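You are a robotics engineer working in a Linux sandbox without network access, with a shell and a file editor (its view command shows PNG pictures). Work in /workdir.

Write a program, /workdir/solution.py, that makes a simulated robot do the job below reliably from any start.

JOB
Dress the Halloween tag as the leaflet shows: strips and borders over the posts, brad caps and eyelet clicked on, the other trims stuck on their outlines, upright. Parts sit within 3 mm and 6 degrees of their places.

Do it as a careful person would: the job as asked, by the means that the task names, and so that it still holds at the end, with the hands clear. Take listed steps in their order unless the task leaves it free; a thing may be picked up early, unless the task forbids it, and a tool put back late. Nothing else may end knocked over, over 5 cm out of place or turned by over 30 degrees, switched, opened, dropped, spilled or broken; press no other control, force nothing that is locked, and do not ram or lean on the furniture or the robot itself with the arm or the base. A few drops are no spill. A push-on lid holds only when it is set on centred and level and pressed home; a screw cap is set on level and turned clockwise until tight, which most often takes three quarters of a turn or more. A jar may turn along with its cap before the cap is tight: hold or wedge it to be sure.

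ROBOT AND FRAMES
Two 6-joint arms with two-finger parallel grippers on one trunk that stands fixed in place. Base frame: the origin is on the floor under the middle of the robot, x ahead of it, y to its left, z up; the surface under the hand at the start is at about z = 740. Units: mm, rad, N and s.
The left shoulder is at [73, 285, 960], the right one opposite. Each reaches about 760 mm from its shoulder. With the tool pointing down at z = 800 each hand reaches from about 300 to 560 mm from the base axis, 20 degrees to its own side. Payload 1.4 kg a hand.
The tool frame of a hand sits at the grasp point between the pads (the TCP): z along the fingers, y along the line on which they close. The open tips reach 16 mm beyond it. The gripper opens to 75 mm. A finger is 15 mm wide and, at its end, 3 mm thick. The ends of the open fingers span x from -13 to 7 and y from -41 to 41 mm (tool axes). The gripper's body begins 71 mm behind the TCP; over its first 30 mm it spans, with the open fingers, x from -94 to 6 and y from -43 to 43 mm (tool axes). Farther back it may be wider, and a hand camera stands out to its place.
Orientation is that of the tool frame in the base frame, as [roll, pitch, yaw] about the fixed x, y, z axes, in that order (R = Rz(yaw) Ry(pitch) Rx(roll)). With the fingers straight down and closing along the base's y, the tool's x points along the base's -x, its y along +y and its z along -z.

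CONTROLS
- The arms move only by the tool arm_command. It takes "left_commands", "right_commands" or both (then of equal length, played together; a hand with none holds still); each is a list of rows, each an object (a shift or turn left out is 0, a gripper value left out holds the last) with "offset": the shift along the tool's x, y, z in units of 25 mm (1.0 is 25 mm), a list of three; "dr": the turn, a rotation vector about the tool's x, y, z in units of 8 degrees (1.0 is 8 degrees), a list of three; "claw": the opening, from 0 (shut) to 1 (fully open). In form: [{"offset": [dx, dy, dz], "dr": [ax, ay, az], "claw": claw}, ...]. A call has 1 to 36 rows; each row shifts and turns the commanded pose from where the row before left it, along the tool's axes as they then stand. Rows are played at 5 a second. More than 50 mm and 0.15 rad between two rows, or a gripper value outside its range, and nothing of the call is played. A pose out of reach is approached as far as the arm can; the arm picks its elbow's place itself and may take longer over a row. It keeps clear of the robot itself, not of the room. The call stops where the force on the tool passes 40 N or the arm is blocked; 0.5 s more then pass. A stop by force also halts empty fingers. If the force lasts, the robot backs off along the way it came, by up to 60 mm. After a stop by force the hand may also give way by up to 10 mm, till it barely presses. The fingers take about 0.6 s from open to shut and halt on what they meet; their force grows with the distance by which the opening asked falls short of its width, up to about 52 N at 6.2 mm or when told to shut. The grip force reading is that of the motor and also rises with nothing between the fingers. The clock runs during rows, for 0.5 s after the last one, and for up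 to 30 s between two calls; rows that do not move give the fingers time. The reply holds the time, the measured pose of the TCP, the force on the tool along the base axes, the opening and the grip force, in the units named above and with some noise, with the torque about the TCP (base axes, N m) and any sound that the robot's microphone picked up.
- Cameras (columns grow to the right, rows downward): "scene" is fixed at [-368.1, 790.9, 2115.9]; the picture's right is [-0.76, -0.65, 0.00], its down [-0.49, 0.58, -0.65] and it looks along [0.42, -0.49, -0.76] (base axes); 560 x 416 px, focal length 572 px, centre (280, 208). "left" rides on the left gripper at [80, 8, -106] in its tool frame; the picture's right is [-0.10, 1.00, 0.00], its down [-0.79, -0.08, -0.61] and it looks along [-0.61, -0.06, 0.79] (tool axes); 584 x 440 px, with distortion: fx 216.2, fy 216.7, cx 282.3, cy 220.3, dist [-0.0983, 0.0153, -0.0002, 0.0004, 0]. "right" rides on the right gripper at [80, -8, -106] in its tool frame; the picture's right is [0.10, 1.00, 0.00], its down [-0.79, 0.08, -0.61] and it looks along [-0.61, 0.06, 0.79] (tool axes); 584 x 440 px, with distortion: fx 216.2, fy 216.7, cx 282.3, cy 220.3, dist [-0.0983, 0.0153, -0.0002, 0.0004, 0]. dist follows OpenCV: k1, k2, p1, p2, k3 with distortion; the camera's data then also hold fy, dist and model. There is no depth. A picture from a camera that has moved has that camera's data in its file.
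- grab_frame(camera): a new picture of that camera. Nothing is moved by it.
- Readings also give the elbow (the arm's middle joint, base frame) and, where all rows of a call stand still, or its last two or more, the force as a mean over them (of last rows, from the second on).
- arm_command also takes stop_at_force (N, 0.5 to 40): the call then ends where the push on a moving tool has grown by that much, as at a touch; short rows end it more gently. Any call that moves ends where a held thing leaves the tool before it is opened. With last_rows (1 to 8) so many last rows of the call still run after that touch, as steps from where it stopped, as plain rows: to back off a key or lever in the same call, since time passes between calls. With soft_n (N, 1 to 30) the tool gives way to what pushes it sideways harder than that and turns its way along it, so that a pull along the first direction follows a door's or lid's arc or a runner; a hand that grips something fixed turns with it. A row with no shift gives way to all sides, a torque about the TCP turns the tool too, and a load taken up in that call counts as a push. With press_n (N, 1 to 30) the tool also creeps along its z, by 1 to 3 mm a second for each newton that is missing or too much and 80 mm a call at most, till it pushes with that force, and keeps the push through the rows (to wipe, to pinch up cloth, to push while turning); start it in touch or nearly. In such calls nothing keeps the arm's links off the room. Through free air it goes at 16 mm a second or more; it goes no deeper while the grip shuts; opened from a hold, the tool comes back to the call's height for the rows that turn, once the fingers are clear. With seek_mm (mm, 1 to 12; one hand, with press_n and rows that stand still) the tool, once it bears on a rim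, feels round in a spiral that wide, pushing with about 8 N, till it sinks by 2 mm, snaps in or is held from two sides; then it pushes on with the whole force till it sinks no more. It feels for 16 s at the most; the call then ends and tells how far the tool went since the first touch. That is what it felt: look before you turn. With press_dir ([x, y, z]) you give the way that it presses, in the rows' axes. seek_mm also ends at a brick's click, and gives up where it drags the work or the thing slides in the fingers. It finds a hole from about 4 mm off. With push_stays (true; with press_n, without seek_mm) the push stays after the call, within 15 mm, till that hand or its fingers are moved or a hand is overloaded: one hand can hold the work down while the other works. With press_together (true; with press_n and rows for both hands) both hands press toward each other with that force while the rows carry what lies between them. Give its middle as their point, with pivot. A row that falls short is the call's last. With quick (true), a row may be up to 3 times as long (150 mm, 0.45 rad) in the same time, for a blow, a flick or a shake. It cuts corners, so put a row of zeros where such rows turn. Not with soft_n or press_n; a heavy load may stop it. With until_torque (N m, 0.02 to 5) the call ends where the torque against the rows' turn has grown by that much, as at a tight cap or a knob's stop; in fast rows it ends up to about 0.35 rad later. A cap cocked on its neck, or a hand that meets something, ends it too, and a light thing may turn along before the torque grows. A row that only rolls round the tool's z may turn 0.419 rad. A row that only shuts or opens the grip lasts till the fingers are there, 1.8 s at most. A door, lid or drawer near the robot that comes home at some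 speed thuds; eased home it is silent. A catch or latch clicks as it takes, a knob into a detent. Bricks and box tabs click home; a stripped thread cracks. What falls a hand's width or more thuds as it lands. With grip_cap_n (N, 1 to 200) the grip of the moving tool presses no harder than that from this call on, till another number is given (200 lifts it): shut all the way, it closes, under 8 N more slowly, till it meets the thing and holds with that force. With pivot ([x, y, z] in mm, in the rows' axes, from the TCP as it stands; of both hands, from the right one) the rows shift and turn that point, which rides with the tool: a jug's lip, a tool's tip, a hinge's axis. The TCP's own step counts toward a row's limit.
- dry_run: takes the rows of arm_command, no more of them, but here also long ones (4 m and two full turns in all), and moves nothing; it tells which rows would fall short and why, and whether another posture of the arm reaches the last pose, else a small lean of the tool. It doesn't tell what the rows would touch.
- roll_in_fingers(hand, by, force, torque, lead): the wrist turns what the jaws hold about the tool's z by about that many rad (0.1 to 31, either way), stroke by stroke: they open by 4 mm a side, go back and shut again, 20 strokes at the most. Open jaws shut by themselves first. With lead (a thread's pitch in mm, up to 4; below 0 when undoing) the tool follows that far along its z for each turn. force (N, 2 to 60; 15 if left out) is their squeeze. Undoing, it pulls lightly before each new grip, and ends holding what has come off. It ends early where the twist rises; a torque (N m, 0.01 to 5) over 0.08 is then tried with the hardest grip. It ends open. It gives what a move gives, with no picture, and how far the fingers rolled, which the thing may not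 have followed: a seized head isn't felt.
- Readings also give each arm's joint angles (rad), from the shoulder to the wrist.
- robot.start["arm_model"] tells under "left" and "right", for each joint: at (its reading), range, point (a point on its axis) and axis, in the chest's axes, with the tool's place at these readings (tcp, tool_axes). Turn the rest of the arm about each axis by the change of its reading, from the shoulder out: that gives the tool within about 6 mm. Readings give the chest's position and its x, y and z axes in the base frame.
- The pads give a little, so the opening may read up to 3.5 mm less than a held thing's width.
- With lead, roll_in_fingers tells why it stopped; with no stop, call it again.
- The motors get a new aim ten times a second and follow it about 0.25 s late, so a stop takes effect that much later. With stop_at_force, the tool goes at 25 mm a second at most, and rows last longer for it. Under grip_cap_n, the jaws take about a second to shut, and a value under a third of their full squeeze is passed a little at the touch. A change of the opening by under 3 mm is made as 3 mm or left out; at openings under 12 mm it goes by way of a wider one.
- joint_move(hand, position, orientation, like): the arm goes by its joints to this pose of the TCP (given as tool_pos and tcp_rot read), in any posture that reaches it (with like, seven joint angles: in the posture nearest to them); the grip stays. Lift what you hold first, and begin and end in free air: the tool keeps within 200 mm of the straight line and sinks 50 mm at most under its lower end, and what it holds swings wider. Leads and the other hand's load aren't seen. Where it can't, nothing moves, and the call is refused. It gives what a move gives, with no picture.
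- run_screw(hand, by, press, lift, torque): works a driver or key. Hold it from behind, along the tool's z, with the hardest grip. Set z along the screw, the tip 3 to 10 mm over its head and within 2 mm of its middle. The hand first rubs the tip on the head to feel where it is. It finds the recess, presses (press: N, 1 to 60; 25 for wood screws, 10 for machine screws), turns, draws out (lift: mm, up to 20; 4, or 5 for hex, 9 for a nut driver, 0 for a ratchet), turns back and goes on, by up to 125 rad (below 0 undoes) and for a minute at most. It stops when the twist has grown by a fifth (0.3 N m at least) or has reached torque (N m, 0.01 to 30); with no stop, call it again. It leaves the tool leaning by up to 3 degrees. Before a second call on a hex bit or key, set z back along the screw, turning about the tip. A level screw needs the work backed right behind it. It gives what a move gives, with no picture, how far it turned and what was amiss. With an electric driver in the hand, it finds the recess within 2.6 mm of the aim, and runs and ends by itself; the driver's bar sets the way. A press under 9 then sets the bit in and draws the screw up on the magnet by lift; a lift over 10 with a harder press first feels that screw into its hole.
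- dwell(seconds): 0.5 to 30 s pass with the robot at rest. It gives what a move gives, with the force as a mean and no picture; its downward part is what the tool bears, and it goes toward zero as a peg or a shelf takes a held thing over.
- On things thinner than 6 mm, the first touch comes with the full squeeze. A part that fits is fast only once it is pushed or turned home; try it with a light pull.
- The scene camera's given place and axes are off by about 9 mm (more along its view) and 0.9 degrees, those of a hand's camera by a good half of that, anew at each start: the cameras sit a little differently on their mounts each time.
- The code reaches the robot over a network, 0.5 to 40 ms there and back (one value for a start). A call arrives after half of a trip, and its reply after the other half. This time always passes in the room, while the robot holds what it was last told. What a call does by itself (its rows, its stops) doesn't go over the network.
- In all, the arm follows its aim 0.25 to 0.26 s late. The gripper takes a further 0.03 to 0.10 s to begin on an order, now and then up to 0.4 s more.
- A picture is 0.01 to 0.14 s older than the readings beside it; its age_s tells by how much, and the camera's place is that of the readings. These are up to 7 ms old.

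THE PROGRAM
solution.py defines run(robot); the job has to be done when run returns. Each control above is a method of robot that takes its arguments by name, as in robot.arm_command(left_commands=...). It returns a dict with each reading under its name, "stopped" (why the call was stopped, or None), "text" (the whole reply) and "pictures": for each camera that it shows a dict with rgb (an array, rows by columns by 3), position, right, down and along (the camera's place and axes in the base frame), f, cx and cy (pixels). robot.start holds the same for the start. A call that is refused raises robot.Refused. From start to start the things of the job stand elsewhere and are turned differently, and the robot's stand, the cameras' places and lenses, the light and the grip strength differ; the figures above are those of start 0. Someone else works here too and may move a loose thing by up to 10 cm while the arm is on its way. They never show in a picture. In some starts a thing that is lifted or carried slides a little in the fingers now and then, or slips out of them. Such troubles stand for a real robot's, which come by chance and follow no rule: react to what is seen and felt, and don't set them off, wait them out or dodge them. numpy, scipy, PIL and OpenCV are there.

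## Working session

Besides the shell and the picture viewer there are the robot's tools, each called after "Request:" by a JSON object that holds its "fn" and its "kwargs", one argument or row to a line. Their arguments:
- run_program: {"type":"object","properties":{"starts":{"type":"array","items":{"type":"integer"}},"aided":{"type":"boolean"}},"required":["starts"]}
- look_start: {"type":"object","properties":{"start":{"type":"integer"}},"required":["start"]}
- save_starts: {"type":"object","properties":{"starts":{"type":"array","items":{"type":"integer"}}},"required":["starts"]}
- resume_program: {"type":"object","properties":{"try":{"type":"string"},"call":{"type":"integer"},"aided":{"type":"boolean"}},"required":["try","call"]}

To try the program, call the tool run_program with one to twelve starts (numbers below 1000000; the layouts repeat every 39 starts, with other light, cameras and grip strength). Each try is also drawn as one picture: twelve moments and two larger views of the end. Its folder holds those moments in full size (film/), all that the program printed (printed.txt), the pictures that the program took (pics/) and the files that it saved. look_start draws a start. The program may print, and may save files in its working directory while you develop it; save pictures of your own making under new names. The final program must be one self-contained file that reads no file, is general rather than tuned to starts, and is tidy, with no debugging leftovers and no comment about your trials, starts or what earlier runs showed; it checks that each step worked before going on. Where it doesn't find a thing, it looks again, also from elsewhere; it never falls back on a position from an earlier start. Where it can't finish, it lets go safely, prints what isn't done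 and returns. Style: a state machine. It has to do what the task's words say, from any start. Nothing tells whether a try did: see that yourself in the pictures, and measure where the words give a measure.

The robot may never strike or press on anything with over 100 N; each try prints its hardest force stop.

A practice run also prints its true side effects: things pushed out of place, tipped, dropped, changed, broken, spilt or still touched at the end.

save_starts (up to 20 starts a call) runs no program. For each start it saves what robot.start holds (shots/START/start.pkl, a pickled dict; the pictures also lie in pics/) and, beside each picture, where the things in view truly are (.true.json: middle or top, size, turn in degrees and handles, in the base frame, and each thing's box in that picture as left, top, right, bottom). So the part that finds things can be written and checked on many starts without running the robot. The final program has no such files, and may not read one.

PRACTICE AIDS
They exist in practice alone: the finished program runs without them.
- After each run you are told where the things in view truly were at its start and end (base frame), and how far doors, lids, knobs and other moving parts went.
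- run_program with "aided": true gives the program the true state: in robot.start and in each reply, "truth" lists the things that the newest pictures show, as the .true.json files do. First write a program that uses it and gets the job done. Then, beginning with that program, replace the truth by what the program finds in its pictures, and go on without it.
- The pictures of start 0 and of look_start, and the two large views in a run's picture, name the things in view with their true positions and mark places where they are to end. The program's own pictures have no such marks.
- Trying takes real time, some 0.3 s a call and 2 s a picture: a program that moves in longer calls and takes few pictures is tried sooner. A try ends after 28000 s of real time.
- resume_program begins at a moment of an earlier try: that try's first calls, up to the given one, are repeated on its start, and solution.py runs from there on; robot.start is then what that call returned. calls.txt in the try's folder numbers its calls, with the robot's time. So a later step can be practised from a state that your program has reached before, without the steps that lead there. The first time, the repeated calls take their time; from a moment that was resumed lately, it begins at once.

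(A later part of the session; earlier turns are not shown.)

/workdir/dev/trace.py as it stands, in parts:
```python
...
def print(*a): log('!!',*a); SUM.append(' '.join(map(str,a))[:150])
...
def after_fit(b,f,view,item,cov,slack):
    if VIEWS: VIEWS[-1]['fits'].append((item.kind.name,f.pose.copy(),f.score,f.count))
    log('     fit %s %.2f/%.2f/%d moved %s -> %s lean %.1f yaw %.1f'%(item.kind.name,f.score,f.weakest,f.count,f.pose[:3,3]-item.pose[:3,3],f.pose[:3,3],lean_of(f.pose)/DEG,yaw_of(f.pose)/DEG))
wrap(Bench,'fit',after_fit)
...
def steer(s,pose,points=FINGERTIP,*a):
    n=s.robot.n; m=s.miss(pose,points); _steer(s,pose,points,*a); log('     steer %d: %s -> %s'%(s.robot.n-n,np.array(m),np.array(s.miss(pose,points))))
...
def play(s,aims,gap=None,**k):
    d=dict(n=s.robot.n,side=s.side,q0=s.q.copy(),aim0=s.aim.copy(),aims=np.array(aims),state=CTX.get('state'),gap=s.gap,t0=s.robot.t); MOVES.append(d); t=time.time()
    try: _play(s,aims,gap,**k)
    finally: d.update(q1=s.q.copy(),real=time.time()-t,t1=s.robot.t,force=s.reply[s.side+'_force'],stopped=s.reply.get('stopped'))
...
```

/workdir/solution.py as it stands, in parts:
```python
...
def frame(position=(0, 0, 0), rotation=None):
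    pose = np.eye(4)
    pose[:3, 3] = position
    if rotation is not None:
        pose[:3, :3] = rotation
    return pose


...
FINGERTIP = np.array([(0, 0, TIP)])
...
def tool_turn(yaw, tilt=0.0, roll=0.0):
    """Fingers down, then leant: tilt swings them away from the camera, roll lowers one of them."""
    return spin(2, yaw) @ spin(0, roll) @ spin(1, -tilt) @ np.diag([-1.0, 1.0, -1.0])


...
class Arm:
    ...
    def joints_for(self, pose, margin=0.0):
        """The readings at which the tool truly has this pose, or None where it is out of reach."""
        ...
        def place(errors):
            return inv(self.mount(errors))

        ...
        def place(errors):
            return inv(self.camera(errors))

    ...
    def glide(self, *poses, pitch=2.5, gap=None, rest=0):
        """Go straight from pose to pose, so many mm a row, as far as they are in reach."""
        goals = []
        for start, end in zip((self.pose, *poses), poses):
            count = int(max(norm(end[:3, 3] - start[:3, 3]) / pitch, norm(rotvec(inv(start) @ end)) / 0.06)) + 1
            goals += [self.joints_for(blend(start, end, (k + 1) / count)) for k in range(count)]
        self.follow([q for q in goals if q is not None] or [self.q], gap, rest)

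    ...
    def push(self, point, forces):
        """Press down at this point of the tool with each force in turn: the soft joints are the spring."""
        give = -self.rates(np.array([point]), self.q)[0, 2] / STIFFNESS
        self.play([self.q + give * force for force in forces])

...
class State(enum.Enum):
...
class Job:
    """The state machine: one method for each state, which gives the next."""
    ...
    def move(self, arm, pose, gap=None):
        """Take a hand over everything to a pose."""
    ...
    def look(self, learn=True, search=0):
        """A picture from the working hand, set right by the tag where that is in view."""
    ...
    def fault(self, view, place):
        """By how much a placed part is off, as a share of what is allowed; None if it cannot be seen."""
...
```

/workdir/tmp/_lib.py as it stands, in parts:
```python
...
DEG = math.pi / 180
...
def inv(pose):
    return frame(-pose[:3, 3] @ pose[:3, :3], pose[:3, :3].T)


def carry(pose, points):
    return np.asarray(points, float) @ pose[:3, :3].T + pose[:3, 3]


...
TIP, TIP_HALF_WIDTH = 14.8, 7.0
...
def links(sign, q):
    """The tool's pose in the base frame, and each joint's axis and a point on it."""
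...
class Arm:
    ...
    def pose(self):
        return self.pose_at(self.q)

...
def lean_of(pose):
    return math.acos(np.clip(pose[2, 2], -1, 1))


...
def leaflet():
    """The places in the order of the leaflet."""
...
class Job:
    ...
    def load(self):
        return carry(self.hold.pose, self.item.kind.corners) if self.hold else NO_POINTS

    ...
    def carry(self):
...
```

```bash
cd /workdir/tools && cat > t3.py <<'E'
from lib import *
np.set_printoptions(precision=1,suppress=True,linewidth=220,floatmode='fixed',sign=' ')
PL={p.kind.name:p for p in leaflet()}
for f in sorted(glob.glob('/workdir/runs/%s*/views.pkl'%sys.argv[1])):
    V=pickle.load(open(f,'rb')); M=pickle.load(open(f.replace('views','moves'),'rb')); print('==',f.split('/')[-2])
    for a,b in zip(V,V[1:]):
        if a['state']=='lay' and b['state']=='check' and a['fits']:
            p=PL[a['held']].pose[:3,3]; sign=-1 if a['side']=='left' else 1
            ms=[m for m in M if a['n']<=m['n']<b['n'] and m['state'] in('lay','release')]
            hp=inv(links(sign,a['q'])[0]); 
            P=lambda q:carry(links(sign,q)[0],(0,0,TIP))
            s=' '.join(str((P(m['q1'])-P(a['q']))) for m in ms[:4])
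            print('%-6s'%a['held'][:6],a['side'][0],'laid',a['fits'][-1][1][:3,3]-p,'lean %.1f'%(lean_of(a['fits'][-1][1])/DEG),'| push,rest,open,lift',s,'| check',(b['fits'][-1][1][:3,3]-p)[:2] if b['fits'] else None,'S' if ms[3]['real']>15 else '-')
E
python t3.py 037
```

```text
== 037_start1
cat pi l laid [-1.1  0.1  1.6] lean 0.3 | push,rest,open,lift [ 0.1  0.4 -1.5] [-0.1  0.5 -1.9] [-0.1  0.5 -1.9] [-0.7  0.9  8.1] | check [-2.6  0.7] S
bat    l laid [-2.6 -0.8  2.3] lean 5.7 | push,rest,open,lift [ 0.7 -0.1  0.2] [ 0.6 -0.2 -0.0] [ 0.7 -0.3  0.4] [ 0.6 -0.8 10.6] | check [ 1.0 -0.9] S
== 037_start10
cat pi l laid [-0.7  1.1  1.7] lean 0.2 | push,rest,open,lift [ 0.9  0.8 -2.0] [ 1.4  1.3 -2.0] [ 1.4  1.3 -2.0] [ 2.1  0.3  9.9] | check [-1.7  2.5] -
bat    r laid [ 0.3  1.0 -0.1] lean 0.6 | push,rest,open,lift [-1.1 -1.0  0.3] [-0.8 -0.7  0.5] [-0.8 -0.7  0.5] [-1.3 -1.3 10.3] | check [ 0.2  0.8] S
poison r laid [-0.1  1.9 -0.5] lean 0.1 | push,rest,open,lift [-0.2  0.1  1.8] [ 0.3  0.1  2.5] [ 0.5  0.2  2.6] [-0.2 -0.2 13.0] | check [ 1.1  2.5] S
== 037_start13
cat pi l laid [ 1.2 -2.4 -0.0] lean 0.2 | push,rest,open,lift [-1.6 -0.7  0.1] [-1.9 -0.7 -0.1] [-1.7 -0.6  0.3] [-2.3 -0.2 10.6] | check [ 1.3 -2.7] -
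bat    l laid [-4.0  1.3  2.0] lean 0.3 | push,rest,open,lift [-0.1 -0.1  0.3] [ 0.1  0.2  0.5] [ 0.5 -0.9  0.7] [  0.1   0.1  11.4] | check [-2.5  1.2] -
bat    l laid [-2.0  1.1  1.5] lean 1.9 | push,rest,open,lift [ 0.6  0.2  0.1] [ 0.9  0.3  0.4] [ 1.0  1.0  0.8] [-0.7  2.4  9.6] | check [-0.2  1.0] S
poison r laid [ 0.8  1.2  0.5] lean 0.7 | push,rest,open,lift [-1.0 -0.8 -2.7] [-1.0 -1.0 -2.7] [-1.2 -0.7 -2.7] [-1.9 -1.4  5.0] | check [ 0.0  2.9] S
poison l laid [ 1.3  1.5  0.4] lean 0.1 | push,rest,open,lift [-2.0  0.3  0.7] [-2.3  0.1  1.0] [-2.3 -0.0  1.0] [-4.0  1.0  9.4] | check [ 0.5  3.1] S
== 037_start2
bat    l laid [-0.3 -1.2  1.5] lean 0.7 | push,rest,open,lift [-0.1 -0.7 -0.7] [ 0.2 -1.3 -0.5] [ 0.1 -0.5 -0.9] [ 0.1 -0.3 11.8] | check [ 4.8  0.0] -
bat    l laid [ 0.4 -0.8 -1.0] lean 10.0 | push,rest,open,lift [-0.7 -1.6 -0.4] [ 0.6 -2.4  2.3] [-0.6 -0.5 -1.9] [-0.5 -0.3  8.6] | check [ 0.6 -0.6] -
poison r laid [ 0.3  0.3  3.4] lean 0.3 | push,rest,open,lift [ 0.7 -0.4 -0.1] [ 1.3 -0.8  0.3] [ 1.1 -0.8  0.3] [-0.3 -1.5  7.0] | check [ 0.1 -0.6] -
venom  r laid [-0.2 -0.0  2.1] lean 0.2 | push,rest,open,lift [-0.3 -0.9 -1.7] [-0.2 -1.1 -2.2] [-0.7 -1.2 -2.0] [-2.0 -2.1  5.8] | check [-1.4 -0.8] S
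orange r laid [-0.2  1.2  3.4] lean 0.5 | push,rest,open,lift [ 0.2  0.2 -0.4] [ 0.1  0.5 -0.3] [-0.4  0.4 -0.6] [-0.4 -0.6 11.3] | check [ 2.0  3.6] S
== 037_start21
cat pi r laid [-0.6  0.4 -0.4] lean 0.1 | push,rest,open,lift [ 0.0 -0.5  0.2] [-0.2 -0.1  0.1] [-0.3 -0.1  0.1] [  1.4   1.1  11.8] | check [-0.2 -0.1] S
bat    r laid [-0.2  0.8 -1.6] lean 1.1 | push,rest,open,lift [-1.6  0.7  1.0] [-1.7  1.3  1.5] [-1.5  1.1  1.7] [  0.1   1.0  13.8] | check [-0.8 -1.4] S
poison r laid [-0.6 -0.7 -0.2] lean 0.2 | push,rest,open,lift [ 0.8 -1.7  1.0] [ 1.2 -1.4  1.0] [ 1.0 -1.4  1.0] [ 0.2 -2.3 11.5] | check [ 0.1 -0.3] S
venom  r laid [ 0.1  0.4  0.4] lean 0.3 | push,rest,open,lift [-0.2 -1.2 -0.3] [ 0.3 -1.3 -0.3] [ 0.3 -1.4 -0.3] [-1.2 -2.0 10.3] | check [-0.1  0.6] S
orange r laid [ 0.5  0.0 -0.3] lean 0.1 | push,rest,open,lift [-0.7 -0.7  0.1] [-0.7 -0.8  0.0] [-0.8 -0.9  0.1] [-0.4 -1.7 10.6] | check [-0.2 -0.5] S
purple r laid [-0.0  0.7  0.3] lean 0.3 | push,rest,open,lift [-0.2 -1.2 -1.6] [ 0.4 -1.4 -1.8] [ 0.2 -1.2 -1.8] [ 0.8 -1.6 11.1] | check [-0.3  1.3] S
green  r laid [-0.2  0.4  0.1] lean 0.1 | push,rest,open,lift [-1.7 -1.5 -1.8] [-0.4 -0.7 -1.4] [-0.7 -0.5 -1.4] [-1.4 -1.4  9.1] | check [-0.5 -0.7] S
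== 037_start22
cat pi l laid [-0.2 -1.3  2.1] lean 0.7 | push,rest,open,lift [ 0.3  1.0 -1.9] [ 0.3  1.0 -2.3] [ 0.4  1.2 -2.3] [ 0.1  1.6  9.2] | check [-1.3 -0.5] S
bat    l laid [-0.9 -0.3  3.3] lean 0.5 | push,rest,open,lift [-0.6  0.4 -0.5] [-0.7 -0.0 -0.8] [-0.8  1.8 -0.5] [-2.1  3.4  7.1] | check [ 0.8 -0.1] S
poison r laid [-1.2  0.2 -0.9] lean 0.4 | push,rest,open,lift [-0.2 -0.9 -0.3] [-0.2 -1.2 -0.7] [ 0.0 -1.2 -0.6] [-1.8 -2.3  8.6] | check [-1.6 -1.2] S
venom  r laid [ 0.9  0.7  1.1] lean 0.5 | push,rest,open,lift [ 0.4 -0.4 -0.4] [ 0.6 -0.6 -0.4] [ 0.7 -0.7 -0.4] [-0.3 -1.3  9.0] | check [ 0.9  1.4] -
orange r laid [-0.1 -0.3 -0.1] lean 0.1 | push,rest,open,lift [ 0.2 -0.9  0.1] [ 1.0 -1.3  0.4] [ 0.6 -1.5 -0.2] [-0.5 -3.1  8.0] | check [ 0.6  0.4] S
purple r laid [ 0.9  0.5 -0.0] lean 0.4 | push,rest,open,lift [ 0.5 -0.8  0.0] [ 0.7 -1.2  0.0] [ 0.9 -1.6  0.0] [ 0.1 -2.1 10.8] | check [ 0.9  1.0] S
green  r laid [-0.1  0.3 -0.2] lean 0.1 | push,rest,open,lift [ 0.2 -0.5  0.1] [ 0.1 -0.5  0.1] [ 0.2 -0.7  0.1] [-0.5 -1.3 10.6] | check [-0.3  0.2] S
== 037_start3
cat pi l laid [ 1.5 -0.1  2.0] lean 0.4 | push,rest,open,lift [ 1.8 -0.5 -0.2] [ 3.4  0.3  0.9] [ 2.1 -0.6  1.0] [  3.4   0.6  10.6] | check [ 2.6 -1.0] -
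bat    l laid [-0.6 -0.5  3.2] lean 3.9 | push,rest,open,lift [-1.7  0.1 -3.5] [-1.4  1.0 -3.9] [-1.4  0.9 -3.8] [-0.9  2.0  4.5] | check [-1.0  0.2] S
poison l laid [-0.8 -0.6  0.7] lean 0.6 | push,rest,open,lift [-0.7 -0.2 -0.5] [-0.0  0.1 -0.1] [-1.7 -0.4 -0.3] [-2.1  0.4  9.9] | check [-0.8 -1.0] S
venom  l laid [-0.1 -0.5  0.8] lean 0.2 | push,rest,open,lift [ 1.3 -0.6  1.7] [ 2.0 -0.6  2.6] [ 2.0 -0.6  2.4] [  1.0   0.0  11.8] | check [ 2.2 -1.5] S
== 037_start30
cat pi l laid [-0.8 -0.6  1.0] lean 0.2 | push,rest,open,lift [ 0.9  0.8 -0.5] [ 1.0  1.0 -0.5] [ 2.4  0.9 -0.1] [ 2.1  1.4  9.6] | check [-1.0 -0.2] -
bat    l laid [-3.7  0.4  2.6] lean 2.5 | push,rest,open,lift [-0.7  0.4 -0.2] [-0.7  0.4 -0.3] [-0.7  0.3 -0.3] [-1.3  0.9  9.2] | check [-2.9  0.7] -
bat    l laid [-2.7  0.1  2.4] lean 3.5 | push,rest,open,lift [-0.1  0.9 -1.0] [ 0.2  1.2 -0.9] [ 1.0  0.3 -0.7] [-0.7  1.5  6.6] | check [-1.5  0.3] S
poison r laid [-1.3 -0.5  0.7] lean 0.6 | push,rest,open,lift [ 1.2  0.7  0.5] [ 1.4  0.1 -0.1] [ 1.7  0.9  0.1] [ 0.5 -0.2  8.8] | check [-1.2  0.3] S
venom  r laid [-1.1 -0.7  1.1] lean 0.9 | push,rest,open,lift [ 1.2  0.3 -0.5] [ 0.7  0.1 -0.9] [ 0.6  0.2 -0.8] [-0.3 -0.8  9.7] | check [-1.4  0.1] S
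orange r laid [-0.6 -0.7  1.1] lean 0.2 | push,rest,open,lift [ 0.2 -0.8 -1.0] [ 0.5 -1.1 -1.1] [ 0.3 -0.8 -1.0] [ 0.3 -1.4  9.8] | check [-1.0 -1.3] S
== 037_start37
cat pi l laid [ 1.2  0.5  0.2] lean 0.1 | push,rest,open,lift [ 0.2 -0.3  1.8] [-0.3 -0.2  1.4] [-0.3  0.0  1.6] [-0.9 -0.3 13.0] | check [ 2.3 -0.6] S
bat    l laid [-3.0  0.8  2.5] lean 2.4 | push,rest,open,lift [-0.3  0.4 -0.7] [-0.1  0.9 -1.1] [-0.2  0.7 -1.1] [-0.8  2.4  6.7] | check [-0.5  1.1] S
poison l laid [ 0.7  0.7 -0.1] lean 0.2 | push,rest,open,lift [-2.1 -0.2  0.2] [-0.6 -1.9  2.4] [-0.7 -2.1  2.3] [-1.5 -0.9 10.2] | check [ 2.2  0.1] S
venom  r laid [ 1.0 -0.4  0.7] lean 0.6 | push,rest,open,lift [-2.4 -1.4 -0.9] [-2.4 -1.3 -0.6] [-2.5 -1.1 -0.6] [-2.7 -2.7  9.6] | check [-0.9 -2.4] S
== 037_start5
cat pi l laid [-0.6 -0.9 -0.0] lean 0.4 | push,rest,open,lift [-0.8  1.0 -0.1] [-0.6  1.0  0.0] [-0.5  1.1  0.0] [-0.9  1.0 10.6] | check [-1.2 -0.9] S
bat    l laid [-1.1 -1.5 -0.5] lean 0.1 | push,rest,open,lift [-0.5  0.4 -0.3] [-0.4  0.3 -0.1] [ 0.0 -0.1 -0.1] [-1.7  0.8  8.8] | check [-1.1 -1.8] S
poison l laid [-0.1  0.1 -0.4] lean 0.0 | push,rest,open,lift [-2.1  0.6 -0.2] [-1.8  0.1  0.1] [-1.8  0.3  0.0] [-2.2  1.4  9.9] | check [-0.3  0.9] S
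venom  l laid [ 2.2 -0.5  0.9] lean 0.1 | push,rest,open,lift [-3.2  1.2 -1.4] [-3.3  0.8 -1.0] [-3.8  1.0 -1.2] [-4.5  2.6  9.5] | check [ 0.4  1.0] S
orange r laid [ 0.8 -0.6  0.5] lean 0.4 | push,rest,open,lift [-0.3 -0.9 -2.1] [-0.4 -0.9 -2.3] [-0.0 -0.8 -1.1] [-0.8 -1.8  6.9] | check [ 0.8 -0.9] S
== 037_start8
cat pi l laid [-0.6 -0.3  0.6] lean 0.1 | push,rest,open,lift [ 0.8  1.7 -1.2] [ 1.0  2.1 -1.1] [ 0.7  2.2 -1.2] [ 0.5  2.6  9.1] | check [-1.0  0.4] -
bat    l laid [ 0.4 -0.1  1.4] lean 0.1 | push,rest,open,lift [ 0.5  0.3 -0.4] [ 0.4  0.2 -0.7] [ 0.5  0.5 -0.7] [-0.4  0.4  9.3] | check [-0.9  0.3] S
poison r laid [ 0.8  0.4  2.5] lean 0.4 | push,rest,open,lift [ 0.2 -2.3 -0.5] [ 0.1 -2.7 -1.6] [-0.2 -2.2 -1.3] [-1.4 -1.5  9.5] | check [-1.5 -0.7] -
venom  r laid [ 0.4 -0.1  1.1] lean 0.4 | push,rest,open,lift [ 1.6  1.4  3.8] [ 3.1  1.4  6.1] [ 2.9  1.6  5.9] [  2.6   1.6  18.0] | check [ 2.0  1.6] S
== 037_start9
cat pi r laid [-0.3 -1.3 -0.2] lean 0.4 | push,rest,open,lift [ 0.6  0.7 -1.7] [ 0.5  1.0 -1.5] [ 1.4  0.5 -0.9] [-0.0 -0.5  4.5] | check [ 0.4 -1.8] S
bat    l laid [ 0.4  0.8  1.0] lean 0.2 | push,rest,open,lift [-1.1  1.8 -3.7] [-0.5  1.4 -3.2] [-0.8  1.8 -3.9] [-1.2  1.8  4.9] | check [ 4.0  0.5] S
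bat    r laid [-0.1 -0.9  0.3] lean 0.2 | push,rest,open,lift [-0.8 -0.5 -1.5] [-0.6 -1.4 -2.4] [ 0.3 -1.7 -2.4] [-1.3 -3.3  2.6] | check [ 0.6 -1.5] S
```

```bash
cd /workdir && cat > dev/x3.py <<'E'
LIMIT=600
def where(j,tag):
    v=j.look(); j.fault(v,j.place); t=[t for t in j.robot.truth if 'poison' in t['name']]
    print(tag,(j.item.pose-j.place.pose)[:3,3],t and (np.array(t[0]['centre'])-CTX['org']-j.place.pose[:3,3],t[0]['yaw']))
def tips(j,x,y,z): return frame((x,y,z+TIP),tool_turn(0))
def setup(job,start):
    global STICKING
    k=start//39
    job.places=[p for p in job.places if p.kind.name.startswith('poison')]
    STICKING=[12,0,0,5,0,0,20,8][k]; finger=[0,10,0,0,5,20,0,0][k]
    def check(j):
        arm=j.arm; where(j,'k%d laid'%k)
        j.move(arm,tips(j,-20,20.5,22),0); j.look()
        if finger:
            arm.glide(tips(j,-20,20.5,6),pitch=2); arm.push(FINGERTIP[0],np.array([.4,.8,1,1,1,.5,0])*finger); print('heard',[l for l in arm.reply['text'].splitlines() if 'heard' in l])
            arm.glide(tips(j,-20,20.5,12),tips(j,-20,20.5,22),pitch=3); where(j,'pressed')
        arm.glide(tips(j,-20,55,22),tips(j,-20,55,3),pitch=3); arm.steer(tips(j,-20,55,3)); out=[]
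        for y in (44,40,36,32,26):
            arm.play([arm.joints_for(tips(j,-20,y,3))]*2); out.append('%.0f/%.0f'%(arm.pose[1,3],arm.reply[arm.side+'_force'][1]))
        print(' '.join(out))
        arm.glide(tips(j,-20,50,3),tips(j,-20,50,25),tips(j,-40,20,30),pitch=4,gap=40); where(j,'shoved')
        return State.DONE
    Job.check=check
E
cat src/*.py dev/trace.py dev/x3.py > solution.py
```

```text
(no output)
```

Request:
{"fn": "run_program", "kwargs": {
  "starts": [0,39,78,117,156,195,234,273],
  "aided": true
}}

```text
start 0: the program ran to its end; ended at 108 s after 88 calls; force stops 0; side effects: none; picture: runs/038_start0/film.png
truly, at the start (base frame, mm): glitter strip middle [390.0, 90.0, 757.0], turned -90.0 degrees; glitter strip middle [390.0, -120.0, 757.0], turned -90.0 degrees; pumpkin border middle [490.0, 215.0, 757.0], turned -90.0 degrees; bone border middle [425.0, 215.0, 757.0], turned -90.0 degrees; cat picture middle [350.0, 215.0, 759.0], turned -90.0 degrees; poison label middle [485.0, -205.0, 760.0], turned -90.0 degrees; venom label middle [485.0, -285.0, 760.0], turned -90.0 degrees; paper rosette middle [383.0, -196.0, 755.0], turned -39.0 degrees; paper rosette middle [352.0, -312.0, 755.0], turned -60.0 degrees; paper rosette middle [395.0, -284.0, 755.0], turned -72.0 degrees; chipboard bat middle [266.0, 215.0, 760.0], turned -90.0 degrees; brad cap middle [284.0, -222.0, 754.0], turned 178.0 degrees; brad cap middle [287.0, -164.0, 754.0], turned 36.0 degrees; brad cap middle [333.0, -174.0, 754.0], turned 35.0 degrees; brad cap middle [313.0, -414.0, 746.0], turned 134.0 degrees; tufted eyelet middle [256.0, -314.0, 757.0], turned -168.0 degrees
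truly, at the end (base frame, mm): glitter strip middle [390.0, 90.0, 757.0], turned -90.0 degrees; glitter strip middle [390.0, -120.0, 757.0], turned -90.0 degrees; pumpkin border middle [490.0, 215.0, 757.0], turned -90.0 degrees; bone border middle [425.0, 215.0, 757.0], turned -90.0 degrees; cat picture middle [350.0, 215.0, 759.0], turned -90.0 degrees; poison label middle [369.0, -18.0, 756.0], turned -90.0 degrees; venom label middle [485.0, -285.0, 760.0], turned -90.0 degrees; paper rosette middle [383.0, -196.0, 755.0], turned -39.0 degrees; paper rosette middle [352.0, -312.0, 755.0], turned -60.0 degrees; paper rosette middle [395.0, -284.0, 755.0], turned -72.0 degrees; chipboard bat middle [266.0, 215.0, 760.0], turned -90.0 degrees; brad cap middle [284.0, -222.0, 754.0], turned 178.0 degrees; brad cap middle [287.0, -164.0, 754.0], turned 36.0 degrees; brad cap middle [333.0, -174.0, 754.0], turned 35.0 degrees; brad cap middle [313.0, -414.0, 746.0], turned 134.0 degrees; tufted eyelet middle [257.0, -316.0, 757.0], turned -85.0 degrees
k0 laid [-0.7 -1.5 -0. ] (array([-1. , -1.5,  3. ]), -90.0)
47/2 43/2 40/2 39/3 32/2
shoved [-4.1 -0.  -0.1] (array([ -1. , -23.5,   3. ]), -90.0)
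calls 88 sim 108 real 139 cpu 6 tries [1]

start 39: the program ran to its end; ended at 107 s after 84 calls; force stops 0; side effects: none; picture: runs/038_start39/film.png
truly, at the start (base frame, mm): glitter strip middle [390.0, 90.0, 757.0], turned -90.0 degrees; glitter strip middle [390.0, -120.0, 757.0], turned -90.0 degrees; pumpkin border middle [490.0, 215.0, 757.0], turned -90.0 degrees; bone border middle [425.0, 215.0, 757.0], turned -90.0 degrees; cat picture middle [350.0, 215.0, 759.0], turned -90.0 degrees; poison label middle [485.0, -205.0, 760.0], turned -90.0 degrees; venom label middle [485.0, -285.0, 760.0], turned -90.0 degrees; paper rosette middle [383.0, -196.0, 755.0], turned -39.0 degrees; paper rosette middle [352.0, -312.0, 755.0], turned -60.0 degrees; paper rosette middle [395.0, -284.0, 755.0], turned -73.0 degrees; chipboard bat middle [266.0, 215.0, 760.0], turned -90.0 degrees; brad cap middle [284.0, -222.0, 754.0], turned 178.0 degrees; brad cap middle [287.0, -164.0, 754.0], turned 36.0 degrees; brad cap middle [333.0, -174.0, 754.0], turned 35.0 degrees; brad cap middle [313.0, -414.0, 746.0], turned 134.0 degrees; tufted eyelet middle [256.0, -314.0, 757.0], turned -168.0 degrees
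truly, at the end (base frame, mm): glitter strip middle [390.0, 90.0, 757.0], turned -90.0 degrees; glitter strip middle [390.0, -120.0, 757.0], turned -90.0 degrees; pumpkin border middle [490.0, 215.0, 757.0], turned -90.0 degrees; bone border middle [425.0, 215.0, 757.0], turned -90.0 degrees; cat picture middle [350.0, 215.0, 759.0], turned -90.0 degrees; poison label middle [369.0, -18.0, 756.0], turned -90.0 degrees; venom label middle [485.0, -285.0, 760.0], turned -90.0 degrees; paper rosette middle [383.0, -196.0, 755.0], turned -39.0 degrees; paper rosette middle [352.0, -312.0, 755.0], turned -60.0 degrees; paper rosette middle [395.0, -284.0, 755.0], turned -73.0 degrees; chipboard bat middle [266.0, 215.0, 760.0], turned -90.0 degrees; brad cap middle [284.0, -222.0, 754.0], turned 178.0 degrees; brad cap middle [287.0, -164.0, 754.0], turned 36.0 degrees; brad cap middle [333.0, -174.0, 754.0], turned 35.0 degrees; brad cap middle [313.0, -414.0, 746.0], turned 134.0 degrees; tufted eyelet middle [257.0, -316.0, 757.0], turned -85.0 degrees
k1 laid [-0.   1.1 -0. ] (array([0. , 0.5, 3. ]), -90.0)
heard []
pressed [-0.   1.1 -0. ] (array([0. , 0.5, 3. ]), -90.0)
48/2 42/-1 41/2 40/3 33/2
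shoved [-3.  -0.6 -0.1] (array([ -1. , -23.5,   3. ]), -90.0)
calls 84 sim 107 real 132 cpu 7 tries [1]

start 78: the program ran to its end; ended at 123 s after 105 calls; force stops 0; side effects: none; picture: runs/038_start78/film.png
truly, at the start (base frame, mm): glitter strip middle [390.0, 90.0, 757.0], turned -90.0 degrees; glitter strip middle [390.0, -120.0, 757.0], turned -90.0 degrees; pumpkin border middle [490.0, 215.0, 757.0], turned -90.0 degrees; bone border middle [425.0, 215.0, 757.0], turned -90.0 degrees; cat picture middle [350.0, 215.0, 759.0], turned -90.0 degrees; poison label middle [485.0, -205.0, 760.0], turned -90.0 degrees; venom label middle [485.0, -285.0, 760.0], turned -90.0 degrees; paper rosette middle [383.0, -196.0, 755.0], turned -39.0 degrees; paper rosette middle [352.0, -312.0, 755.0], turned -60.0 degrees; paper rosette middle [395.0, -284.0, 755.0], turned -73.0 degrees; chipboard bat middle [266.0, 215.0, 760.0], turned -90.0 degrees; brad cap middle [284.0, -222.0, 754.0], turned 178.0 degrees; brad cap middle [287.0, -164.0, 754.0], turned 36.0 degrees; brad cap middle [333.0, -174.0, 754.0], turned 35.0 degrees; brad cap middle [313.0, -414.0, 746.0], turned 134.0 degrees; tufted eyelet middle [256.0, -314.0, 757.0], turned -168.0 degrees
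truly, at the end (base frame, mm): glitter strip middle [390.0, 90.0, 757.0], turned -90.0 degrees; glitter strip middle [390.0, -120.0, 757.0], turned -90.0 degrees; pumpkin border middle [490.0, 215.0, 757.0], turned -90.0 degrees; bone border middle [425.0, 215.0, 757.0], turned -90.0 degrees; cat picture middle [350.0, 215.0, 759.0], turned -90.0 degrees; poison label middle [367.0, -23.0, 756.0], turned -93.0 degrees; venom label middle [485.0, -285.0, 760.0], turned -90.0 degrees; paper rosette middle [383.0, -196.0, 755.0], turned -39.0 degrees; paper rosette middle [352.0, -312.0, 755.0], turned -60.0 degrees; paper rosette middle [395.0, -284.0, 755.0], turned -72.0 degrees; chipboard bat middle [266.0, 215.0, 760.0], turned -90.0 degrees; brad cap middle [284.0, -222.0, 754.0], turned 178.0 degrees; brad cap middle [287.0, -164.0, 754.0], turned 36.0 degrees; brad cap middle [333.0, -174.0, 754.0], turned 35.0 degrees; brad cap middle [313.0, -414.0, 746.0], turned 134.0 degrees; tufted eyelet middle [256.0, -312.0, 757.0], turned 109.0 degrees
k2 laid [-1.5 -0.3 -0. ] (array([-1. , -0.5,  3. ]), -89.0)
49/2 45/1 41/1 38/2 32/2
shoved [-3.9  0.1 -0.1] (array([ -3. , -28.5,   3. ]), -93.0)
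calls 105 sim 123 real 149 cpu 7 tries [1]

start 117: the program ran to its end; ended at 99 s after 81 calls; force stops 0; side effects: none; picture: runs/038_start117/film.png
truly, at the start (base frame, mm): glitter strip middle [390.0, 90.0, 757.0], turned -90.0 degrees; glitter strip middle [390.0, -120.0, 757.0], turned -90.0 degrees; pumpkin border middle [490.0, 215.0, 757.0], turned -90.0 degrees; bone border middle [425.0, 215.0, 757.0], turned -90.0 degrees; cat picture middle [350.0, 215.0, 759.0], turned -90.0 degrees; poison label middle [485.0, -205.0, 760.0], turned -90.0 degrees; venom label middle [485.0, -285.0, 760.0], turned -90.0 degrees; paper rosette middle [383.0, -196.0, 755.0], turned -39.0 degrees; paper rosette middle [352.0, -312.0, 755.0], turned -60.0 degrees; paper rosette middle [395.0, -284.0, 755.0], turned -73.0 degrees; chipboard bat middle [266.0, 215.0, 760.0], turned -90.0 degrees; brad cap middle [284.0, -222.0, 754.0], turned 178.0 degrees; brad cap middle [287.0, -164.0, 754.0], turned 36.0 degrees; brad cap middle [333.0, -174.0, 754.0], turned 35.0 degrees; brad cap middle [313.0, -414.0, 746.0], turned 134.0 degrees; tufted eyelet middle [256.0, -314.0, 757.0], turned -168.0 degrees
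truly, at the end (base frame, mm): glitter strip middle [390.0, 90.0, 757.0], turned -90.0 degrees; glitter strip middle [390.0, -120.0, 757.0], turned -90.0 degrees; pumpkin border middle [490.0, 215.0, 757.0], turned -90.0 degrees; bone border middle [425.0, 215.0, 757.0], turned -90.0 degrees; cat picture middle [350.0, 215.0, 759.0], turned -90.0 degrees; poison label middle [367.0, -21.0, 756.0], turned -92.0 degrees; venom label middle [485.0, -285.0, 760.0], turned -90.0 degrees; paper rosette middle [383.0, -196.0, 755.0], turned -39.0 degrees; paper rosette middle [352.0, -312.0, 755.0], turned -60.0 degrees; paper rosette middle [395.0, -284.0, 755.0], turned -73.0 degrees; chipboard bat middle [266.0, 215.0, 760.0], turned -90.0 degrees; brad cap middle [284.0, -222.0, 754.0], turned 178.0 degrees; brad cap middle [287.0, -164.0, 754.0], turned 36.0 degrees; brad cap middle [333.0, -174.0, 754.0], turned 35.0 degrees; brad cap middle [313.0, -414.0, 746.0], turned 134.0 degrees; tufted eyelet middle [256.0, -312.0, 757.0], turned 110.0 degrees
k3 laid [-2.  -0.3 -0. ] (array([-2. , -0.5,  3. ]), -90.0)
47/2 43/1 40/2 36/1 30/2
shoved [-4.2 -0.4 -0.1] (array([ -3. , -26.5,   3. ]), -92.0)
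calls 81 sim 99 real 124 cpu 7 tries [1]

start 156: the program ran to its end; ended at 109 s after 89 calls; force stops 0; side effects: none; picture: runs/038_start156/film.png
truly, at the start (base frame, mm): glitter strip middle [390.0, 90.0, 757.0], turned -90.0 degrees; glitter strip middle [390.0, -120.0, 757.0], turned -90.0 degrees; pumpkin border middle [490.0, 215.0, 757.0], turned -90.0 degrees; bone border middle [425.0, 215.0, 757.0], turned -90.0 degrees; cat picture middle [350.0, 215.0, 759.0], turned -90.0 degrees; poison label middle [485.0, -205.0, 760.0], turned -90.0 degrees; venom label middle [485.0, -285.0, 760.0], turned -90.0 degrees; paper rosette middle [383.0, -196.0, 755.0], turned -39.0 degrees; paper rosette middle [352.0, -312.0, 755.0], turned -60.0 degrees; paper rosette middle [395.0, -284.0, 755.0], turned -73.0 degrees; chipboard bat middle [266.0, 215.0, 760.0], turned -90.0 degrees; brad cap middle [284.0, -222.0, 754.0], turned 178.0 degrees; brad cap middle [287.0, -164.0, 754.0], turned 36.0 degrees; brad cap middle [333.0, -174.0, 754.0], turned 35.0 degrees; brad cap middle [313.0, -414.0, 746.0], turned 134.0 degrees; tufted eyelet middle [256.0, -314.0, 757.0], turned -168.0 degrees
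truly, at the end (base frame, mm): glitter strip middle [390.0, 90.0, 757.0], turned -90.0 degrees; glitter strip middle [390.0, -120.0, 757.0], turned -90.0 degrees; pumpkin border middle [490.0, 215.0, 757.0], turned -90.0 degrees; bone border middle [425.0, 215.0, 757.0], turned -90.0 degrees; cat picture middle [350.0, 215.0, 759.0], turned -90.0 degrees; poison label middle [369.0, -26.0, 756.0], turned -91.0 degrees; venom label middle [485.0, -285.0, 760.0], turned -90.0 degrees; paper rosette middle [383.0, -196.0, 755.0], turned -39.0 degrees; paper rosette middle [352.0, -312.0, 755.0], turned -60.0 degrees; paper rosette middle [395.0, -284.0, 755.0], turned -72.0 degrees; chipboard bat middle [266.0, 215.0, 760.0], turned -90.0 degrees; brad cap middle [284.0, -222.0, 754.0], turned 178.0 degrees; brad cap middle [287.0, -164.0, 754.0], turned 36.0 degrees; brad cap middle [333.0, -174.0, 754.0], turned 35.0 degrees; brad cap middle [313.0, -414.0, 746.0], turned 134.0 degrees; tufted eyelet middle [257.0, -316.0, 757.0], turned -85.0 degrees
k4 laid [ 0.1 -0.2  0. ] (array([ 0. , -0.5,  3. ]), -90.0)
heard []
pressed [ 0.  -0.1 -0. ] (array([ 0. , -0.5,  3. ]), -90.0)
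47/1 44/1 40/2 37/1 31/3
shoved [-4.5 -0.5 -0.1] (array([ -1. , -31.5,   3. ]), -91.0)
calls 89 sim 109 real 144 cpu 7 tries [1]

start 195: the program ran to its end; ended at 110 s after 90 calls; force stops 0; side effects: none; picture: runs/038_start195/film.png
truly, at the start (base frame, mm): glitter strip middle [390.0, 90.0, 757.0], turned -90.0 degrees; glitter strip middle [390.0, -120.0, 757.0], turned -90.0 degrees; pumpkin border middle [490.0, 215.0, 757.0], turned -90.0 degrees; bone border middle [425.0, 215.0, 757.0], turned -90.0 degrees; cat picture middle [350.0, 215.0, 759.0], turned -90.0 degrees; poison label middle [485.0, -205.0, 760.0], turned -90.0 degrees; venom label middle [485.0, -285.0, 760.0], turned -90.0 degrees; paper rosette middle [383.0, -196.0, 755.0], turned -39.0 degrees; paper rosette middle [352.0, -312.0, 755.0], turned -60.0 degrees; paper rosette middle [395.0, -284.0, 755.0], turned -73.0 degrees; chipboard bat middle [266.0, 215.0, 760.0], turned -90.0 degrees; brad cap middle [284.0, -222.0, 754.0], turned 178.0 degrees; brad cap middle [287.0, -164.0, 754.0], turned 36.0 degrees; brad cap middle [333.0, -174.0, 754.0], turned 35.0 degrees; brad cap middle [313.0, -414.0, 746.0], turned 134.0 degrees; tufted eyelet middle [256.0, -314.0, 757.0], turned -168.0 degrees
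truly, at the end (base frame, mm): glitter strip middle [390.0, 90.0, 757.0], turned -90.0 degrees; glitter strip middle [390.0, -120.0, 757.0], turned -90.0 degrees; pumpkin border middle [490.0, 215.0, 757.0], turned -90.0 degrees; bone border middle [425.0, 215.0, 757.0], turned -90.0 degrees; cat picture middle [350.0, 215.0, 759.0], turned -90.0 degrees; poison label middle [369.0, -19.0, 756.0], turned -90.0 degrees; venom label middle [485.0, -285.0, 760.0], turned -90.0 degrees; paper rosette middle [383.0, -196.0, 755.0], turned -39.0 degrees; paper rosette middle [352.0, -312.0, 755.0], turned -60.0 degrees; paper rosette middle [395.0, -284.0, 755.0], turned -73.0 degrees; chipboard bat middle [266.0, 215.0, 760.0], turned -90.0 degrees; brad cap middle [284.0, -222.0, 754.0], turned 178.0 degrees; brad cap middle [287.0, -164.0, 754.0], turned 36.0 degrees; brad cap middle [333.0, -174.0, 754.0], turned 35.0 degrees; brad cap middle [313.0, -414.0, 746.0], turned 134.0 degrees; tufted eyelet middle [256.0, -312.0, 757.0], turned 110.0 degrees
k5 laid [-0.3 -0.5  0. ] (array([ 0. , -0.5,  3. ]), -90.0)
heard []
pressed [-0.4 -0.5  0. ] (array([ 0. , -0.5,  3. ]), -90.0)
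48/2 45/2 41/2 39/2 30/0
shoved [-3.8 -0.1 -0. ] (array([ -1. , -24.5,   3. ]), -90.0)
calls 90 sim 110 real 140 cpu 6 tries [1]

start 234: the program ran to its end; ended at 99 s after 80 calls; force stops 0; side effects: none; picture: runs/038_start234/film.png
truly, at the start (base frame, mm): glitter strip middle [390.0, 90.0, 757.0], turned -90.0 degrees; glitter strip middle [390.0, -120.0, 757.0], turned -90.0 degrees; pumpkin border middle [490.0, 215.0, 757.0], turned -90.0 degrees; bone border middle [425.0, 215.0, 757.0], turned -90.0 degrees; cat picture middle [350.0, 215.0, 759.0], turned -90.0 degrees; poison label middle [485.0, -205.0, 760.0], turned -90.0 degrees; venom label middle [485.0, -285.0, 760.0], turned -90.0 degrees; paper rosette middle [383.0, -196.0, 755.0], turned -39.0 degrees; paper rosette middle [352.0, -312.0, 755.0], turned -60.0 degrees; paper rosette middle [395.0, -284.0, 755.0], turned -73.0 degrees; chipboard bat middle [266.0, 215.0, 760.0], turned -90.0 degrees; brad cap middle [284.0, -222.0, 754.0], turned 178.0 degrees; brad cap middle [287.0, -164.0, 754.0], turned 36.0 degrees; brad cap middle [333.0, -174.0, 754.0], turned 35.0 degrees; brad cap middle [313.0, -414.0, 746.0], turned 134.0 degrees; tufted eyelet middle [256.0, -314.0, 757.0], turned -168.0 degrees
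truly, at the end (base frame, mm): glitter strip middle [390.0, 90.0, 757.0], turned -90.0 degrees; glitter strip middle [390.0, -120.0, 757.0], turned -90.0 degrees; pumpkin border middle [490.0, 215.0, 757.0], turned -90.0 degrees; bone border middle [425.0, 215.0, 757.0], turned -90.0 degrees; cat picture middle [350.0, 215.0, 759.0], turned -90.0 degrees; poison label middle [369.0, -20.0, 756.0], turned -90.0 degrees; venom label middle [485.0, -285.0, 760.0], turned -90.0 degrees; paper rosette middle [383.0, -196.0, 755.0], turned -39.0 degrees; paper rosette middle [352.0, -312.0, 755.0], turned -60.0 degrees; paper rosette middle [395.0, -284.0, 755.0], turned -72.0 degrees; chipboard bat middle [266.0, 215.0, 760.0], turned -90.0 degrees; brad cap middle [284.0, -222.0, 754.0], turned 178.0 degrees; brad cap middle [287.0, -164.0, 754.0], turned 36.0 degrees; brad cap middle [333.0, -174.0, 754.0], turned 35.0 degrees; brad cap middle [313.0, -414.0, 746.0], turned 134.0 degrees; tufted eyelet middle [256.0, -312.0, 757.0], turned 110.0 degrees
k6 laid [-2.2 -1.5 -0. ] (array([-2. , -1.5,  3. ]), -90.0)
48/2 44/2 41/2 36/1 32/1
shoved [-4.4 -0.4  0. ] (array([ -1. , -25.5,   3. ]), -90.0)
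calls 80 sim 99 real 122 cpu 6 tries [1]

start 273: the program ran to its end; ended at 96 s after 76 calls; force stops 0; side effects: none; picture: runs/038_start273/film.png
truly, at the start (base frame, mm): glitter strip middle [390.0, 90.0, 757.0], turned -90.0 degrees; glitter strip middle [390.0, -120.0, 757.0], turned -90.0 degrees; pumpkin border middle [490.0, 215.0, 757.0], turned -90.0 degrees; bone border middle [425.0, 215.0, 757.0], turned -90.0 degrees; cat picture middle [350.0, 215.0, 759.0], turned -90.0 degrees; poison label middle [485.0, -205.0, 760.0], turned -90.0 degrees; venom label middle [485.0, -285.0, 760.0], turned -90.0 degrees; paper rosette middle [383.0, -196.0, 755.0], turned -39.0 degrees; paper rosette middle [352.0, -312.0, 755.0], turned -60.0 degrees; paper rosette middle [395.0, -284.0, 755.0], turned -73.0 degrees; chipboard bat middle [266.0, 215.0, 760.0], turned -90.0 degrees; brad cap middle [284.0, -222.0, 754.0], turned 178.0 degrees; brad cap middle [287.0, -164.0, 754.0], turned 36.0 degrees; brad cap middle [333.0, -174.0, 754.0], turned 35.0 degrees; brad cap middle [313.0, -414.0, 746.0], turned 134.0 degrees; tufted eyelet middle [256.0, -314.0, 757.0], turned -168.0 degrees
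truly, at the end (base frame, mm): glitter strip middle [390.0, 90.0, 757.0], turned -90.0 degrees; glitter strip middle [390.0, -120.0, 757.0], turned -90.0 degrees; pumpkin border middle [490.0, 215.0, 757.0], turned -90.0 degrees; bone border middle [425.0, 215.0, 757.0], turned -90.0 degrees; cat picture middle [350.0, 215.0, 759.0], turned -90.0 degrees; poison label middle [368.0, -17.0, 756.0], turned -90.0 degrees; venom label middle [485.0, -285.0, 760.0], turned -90.0 degrees; paper rosette middle [383.0, -196.0, 755.0], turned -39.0 degrees; paper rosette middle [352.0, -312.0, 755.0], turned -60.0 degrees; paper rosette middle [395.0, -284.0, 755.0], turned -73.0 degrees; chipboard bat middle [266.0, 215.0, 760.0], turned -90.0 degrees; brad cap middle [284.0, -222.0, 754.0], turned 178.0 degrees; brad cap middle [287.0, -164.0, 754.0], turned 36.0 degrees; brad cap middle [333.0, -174.0, 754.0], turned 35.0 degrees; brad cap middle [313.0, -414.0, 746.0], turned 134.0 degrees; tufted eyelet middle [257.0, -316.0, 757.0], turned -85.0 degrees
k7 laid [-1.7 -0.7 -0.1] (array([-2. , -0.5,  3. ]), -90.0)
48/1 45/1 42/2 38/2 33/1
shoved [-4.7 -0.6 -0.1] (array([ -2. , -22.5,   3. ]), -90.0)
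calls 76 sim 96 real 127 cpu 6 tries [1]
```

```bash
cd /workdir && awk '/APPROACH bat/{c++} c==1' runs/037_start30/trace.txt | sed -n '1,48p' | cut -c1-190;  awk '/APPROACH poison/{c++} c==1' runs/037_start2/trace.txt | sed -n '12,42p' | cut -c1-190
```

```text
[368 t475 r746 c20] APPROACH bat left at [-125.1  230.    21.4] 0/22/0 gap 49 cost 4.4 to GLUE [ 48.7 -10.    5. ]
   look #371 l tag=0.67/157 d[-0.9  0.  -0.6] tool [-125.   229.3   43.3] 0/22/0
     confirm True bat [-123.5  230.9    3.1] lean 0 yaw -0 TRUE-est [-0.5 -0.9  0.4] yaw -90 tilt 0
[371 t482 r755 c21] GRIP 
     steer 0: [1.8 1.6] -> [1.8 1.6]
     steer 0: [1.1 0.1] -> [1.1 0.1]
   look #374 l tag=0.73/122 d[-0.5  0.1 -0.2] tool [-125.5  230.4   21.6] 0/22/0
     fit bat 0.85/0.82/61 moved [-0.2  0.3  0.1] -> [-123.6  231.2    3.2] lean 0.9 yaw -0.4
     steer 0: [1.1 0.1] -> [1.1 0.1]
   look #378 l tag=0.66/158 d[-0.4  0.1 -0.3] tool [-125.2  231.3   44. ] 0/22/0
     fit bat 0.78/0.74/53 moved [ 2.2 -0.2  1.3] -> [-121.1  231.    26.8] lean 1.6 yaw -0.4
     hold True [ 2.7 -0.2 17.5] anchors [-108.9  231.    26.4 -121.   243.3   26.8] gap 34.4 TRUE-est [-2.  -1.   0.7] yaw -90 tilt 1
[378 t491 r767 c21] CARRY 
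   look #381 l tag=0.76/97 d[ 0.4 -0.3  0.3] tool [ 46.  -10.5  47.4] 0/24/0
     fit bat 0.88/0.85/60 moved [-0.1 -0.  -0. ] -> [ 50.5 -10.8  30.3] lean 0.1 yaw -0.1
     hold True [ 2.8 -0.2 17.5] anchors [ 62.8 -10.8  30.3  50.6   1.5  30.3] gap 34.4 TRUE-est [-2.5  0.8  1.2] yaw -90 tilt 2
[381 t496 r775 c21] LAY goal [ 48.7 -10.    5. ] 0/24/0 open 42
     steer 1: [0.8 1.6] -> [0.4 0.3]
   look #384 l tag=0.76/120 d[ 0.3 -0.   0.1] tool [44.  -9.6 24.7] 0/24/0
     fit bat 0.70/0.69/47 moved [0.1 0.1 0.2] -> [48.7 -9.9  7.8] lean 0.3 yaw 0.1
     hold True [ 2.7 -0.1 17.4] anchors [61.  -9.8  7.8 48.7  2.4  7.7] gap 34.4 TRUE-est [-2.7  0.8  0.7] yaw -90 tilt 2
     steer 0: [0.2 0.6] -> [0.2 0.6]
   look #386 l tag=0.76/122 d[0.  0.  0.1] tool [43.7 -9.4 22.4] 0/24/0
     fit bat 0.57/0.50/38 moved [-0.   0.1  0. ] -> [48.3 -9.6  5.6] lean 0.3 yaw 0.2
     fit bat 0.61/0.55/41 moved [-3.4  0.1  2. ] -> [45.  -9.6  7.6] lean 2.5 yaw 0.2
     hold True [ 2.7 -0.1 17.3] anchors [60.6 -9.6  5.6 48.3  2.6  5.5] gap 34.4 TRUE-est [-2.3  0.6  0.9] yaw -90 tilt 2
[387 t504 r791 c21] RELEASE 
[391 t510 r797 c21] CHECK 
   look #392 l tag=0.80/144 d[-0.4  0.  -0.9] tool [40.3 -8.1 48.8] 0/23/0
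     fit bat 0.68/0.68/49 moved [-2.9  0.7 -0.1] -> [45.8 -9.3  4.9] lean 0.2 yaw 0.2
     fault bat 1.0 TRUE-est [-0.8  0.3 -0.4] yaw -90 tilt 0
   look #395 l tag=0.82/264 d[-0.9 -1.2  0.2] tool [ 0.2 23.1 49.8] -31/20/0
     fit bat 0.62/0.57/45 moved [-0.2  0.4 -0. ] -> [45.5 -8.9  4.8] lean 0.8 yaw 0.3
     fault bat 1.12 TRUE-est [-0.6 -0.1 -0.3] yaw -90 tilt 0
!! The bat is not right; taking it again.
[395 t513 r803 c22] CHOOSE 
   look #610 r tag=0.68/108 d[ 0.7 -0.2  0.7] tool [  95.8 -195.3   42.2] 89/34/0
     fit poison label 0.83/0.64/57 moved [-0.2  0.5 -0. ] -> [  95.8 -190.2   24.8] lean 1.3 yaw 0.5
     hold True [ 5.5  0.2 17.3] anchors [ 111.4 -190.    24.7   95.6 -174.5   24.5] gap 29.3 TRUE-est [-0.8 -1.9  1.7] yaw -90 tilt 1
[610 t808 r1319 c41] CARRY 
   look #613 r tag=0.80/243 d[-0.   0.   0.1] tool [-20.4  13.7  38.4] 89/35/0
     fit poison label 0.87/0.73/60 moved [ 0.  -0.1 -0.2] -> [-20.3  19.   20.8] lean 0.7 yaw -0.1
     hold True [ 5.7  0.1 17.4] anchors [ -4.7  19.   20.8 -20.3  34.6  20.6] gap 29.3 TRUE-est [-0.7 -1.1  0.7] yaw -90 tilt 0
[613 t813 r1325 c42] LAY goal [-20.   20.5   0. ] 89/36/0 open 37
     steer 4: [2.  1.4] -> [1.5 1.6]
   look #619 r tag=0.79/194 d[-0.2 -0.3 -0.6] tool [-19.6  15.4  21. ] 89/36/-1
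     fit poison label 0.93/0.85/64 moved [0. 0. 0.] -> [-19.4  20.9   3.5] lean 0.2 yaw -0.0
     hold True [ 5.7  0.1 17.4] anchors [ -3.8  20.9   3.5 -19.4  36.5   3.4] gap 29.3 TRUE-est [-0.5 -0.9  0. ] yaw -90 tilt 1
     steer 6: [0.7 1.3] -> [0.9 1.1]
   look #627 r tag=0.78/195 d[-0.3  0.3  0.2] tool [-19.5  14.9  20.6] 89/36/0
     fit poison label 0.93/0.85/64 moved [-0.  0.  0.] -> [-19.7  20.8   3.4] lean 0.3 yaw -0.1
     hold True [ 5.7  0.1 17.4] anchors [ -4.   20.8   3.4 -19.6  36.5   3.5] gap 29.3 TRUE-est [-0.3 -0.8  0.1] yaw -90 tilt 1
[628 t830 r1364 c42] RELEASE 
[632 t835 r1373 c42] CHECK 
   look #637 l tag=0.82/173 d[0.2 0.9 0.3] tool [-55.6  47.1  52.6] -26/5/0
     fit poison label 0.99/0.98/78 moved [ 0.1 -0.6  0. ] -> [-19.9  19.9   0. ] lean 1.6 yaw -1.3
     fault poison label 0.35 TRUE-est [-0.1  0.   0.5] yaw -90 tilt 2
[637 t846 r1384 c42] PRESS 
[645 t863 r1402 c42] CHOOSE ora(-38,-182,0) eye(-41,-367,91) gre(-24,-250,0) pur(27,-282,0) bra(-96,105,90)
[645 t863 r1402 c42] APPROACH venom label right at [  95.  -268.3   21.4] 90/28/0 gap 39 cost 6.5 to GLUE [-20.  -20.5   0. ]
   look #649 r tag=0.76/50 d[0.2 0.4 0.7] tool [  95.6 -266.9   50.1] 90/22/-1
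     confirm True venom label [  95.1 -270.7    2.9] lean 0 yaw 0 TRUE-est [-0.1  0.7  0.6] yaw -90 tilt 0
[649 t868 r1409 c43] GRIP 
     steer 0: [1.4 0.9] -> [1.4 0.9]
     steer 3: [2.  2.1] -> [1.  0.6]
   look #655 r tag=0.66/44 d[-0.7  0.4 -0.3] tool [  93.7 -268.5   22.2] 90/28/0
     fit venom label 0.93/0.85/70 moved [-0.6 -1.1 -0.4] -> [  94.5 -271.8    2.5] lean 0.1 yaw -0.1
```

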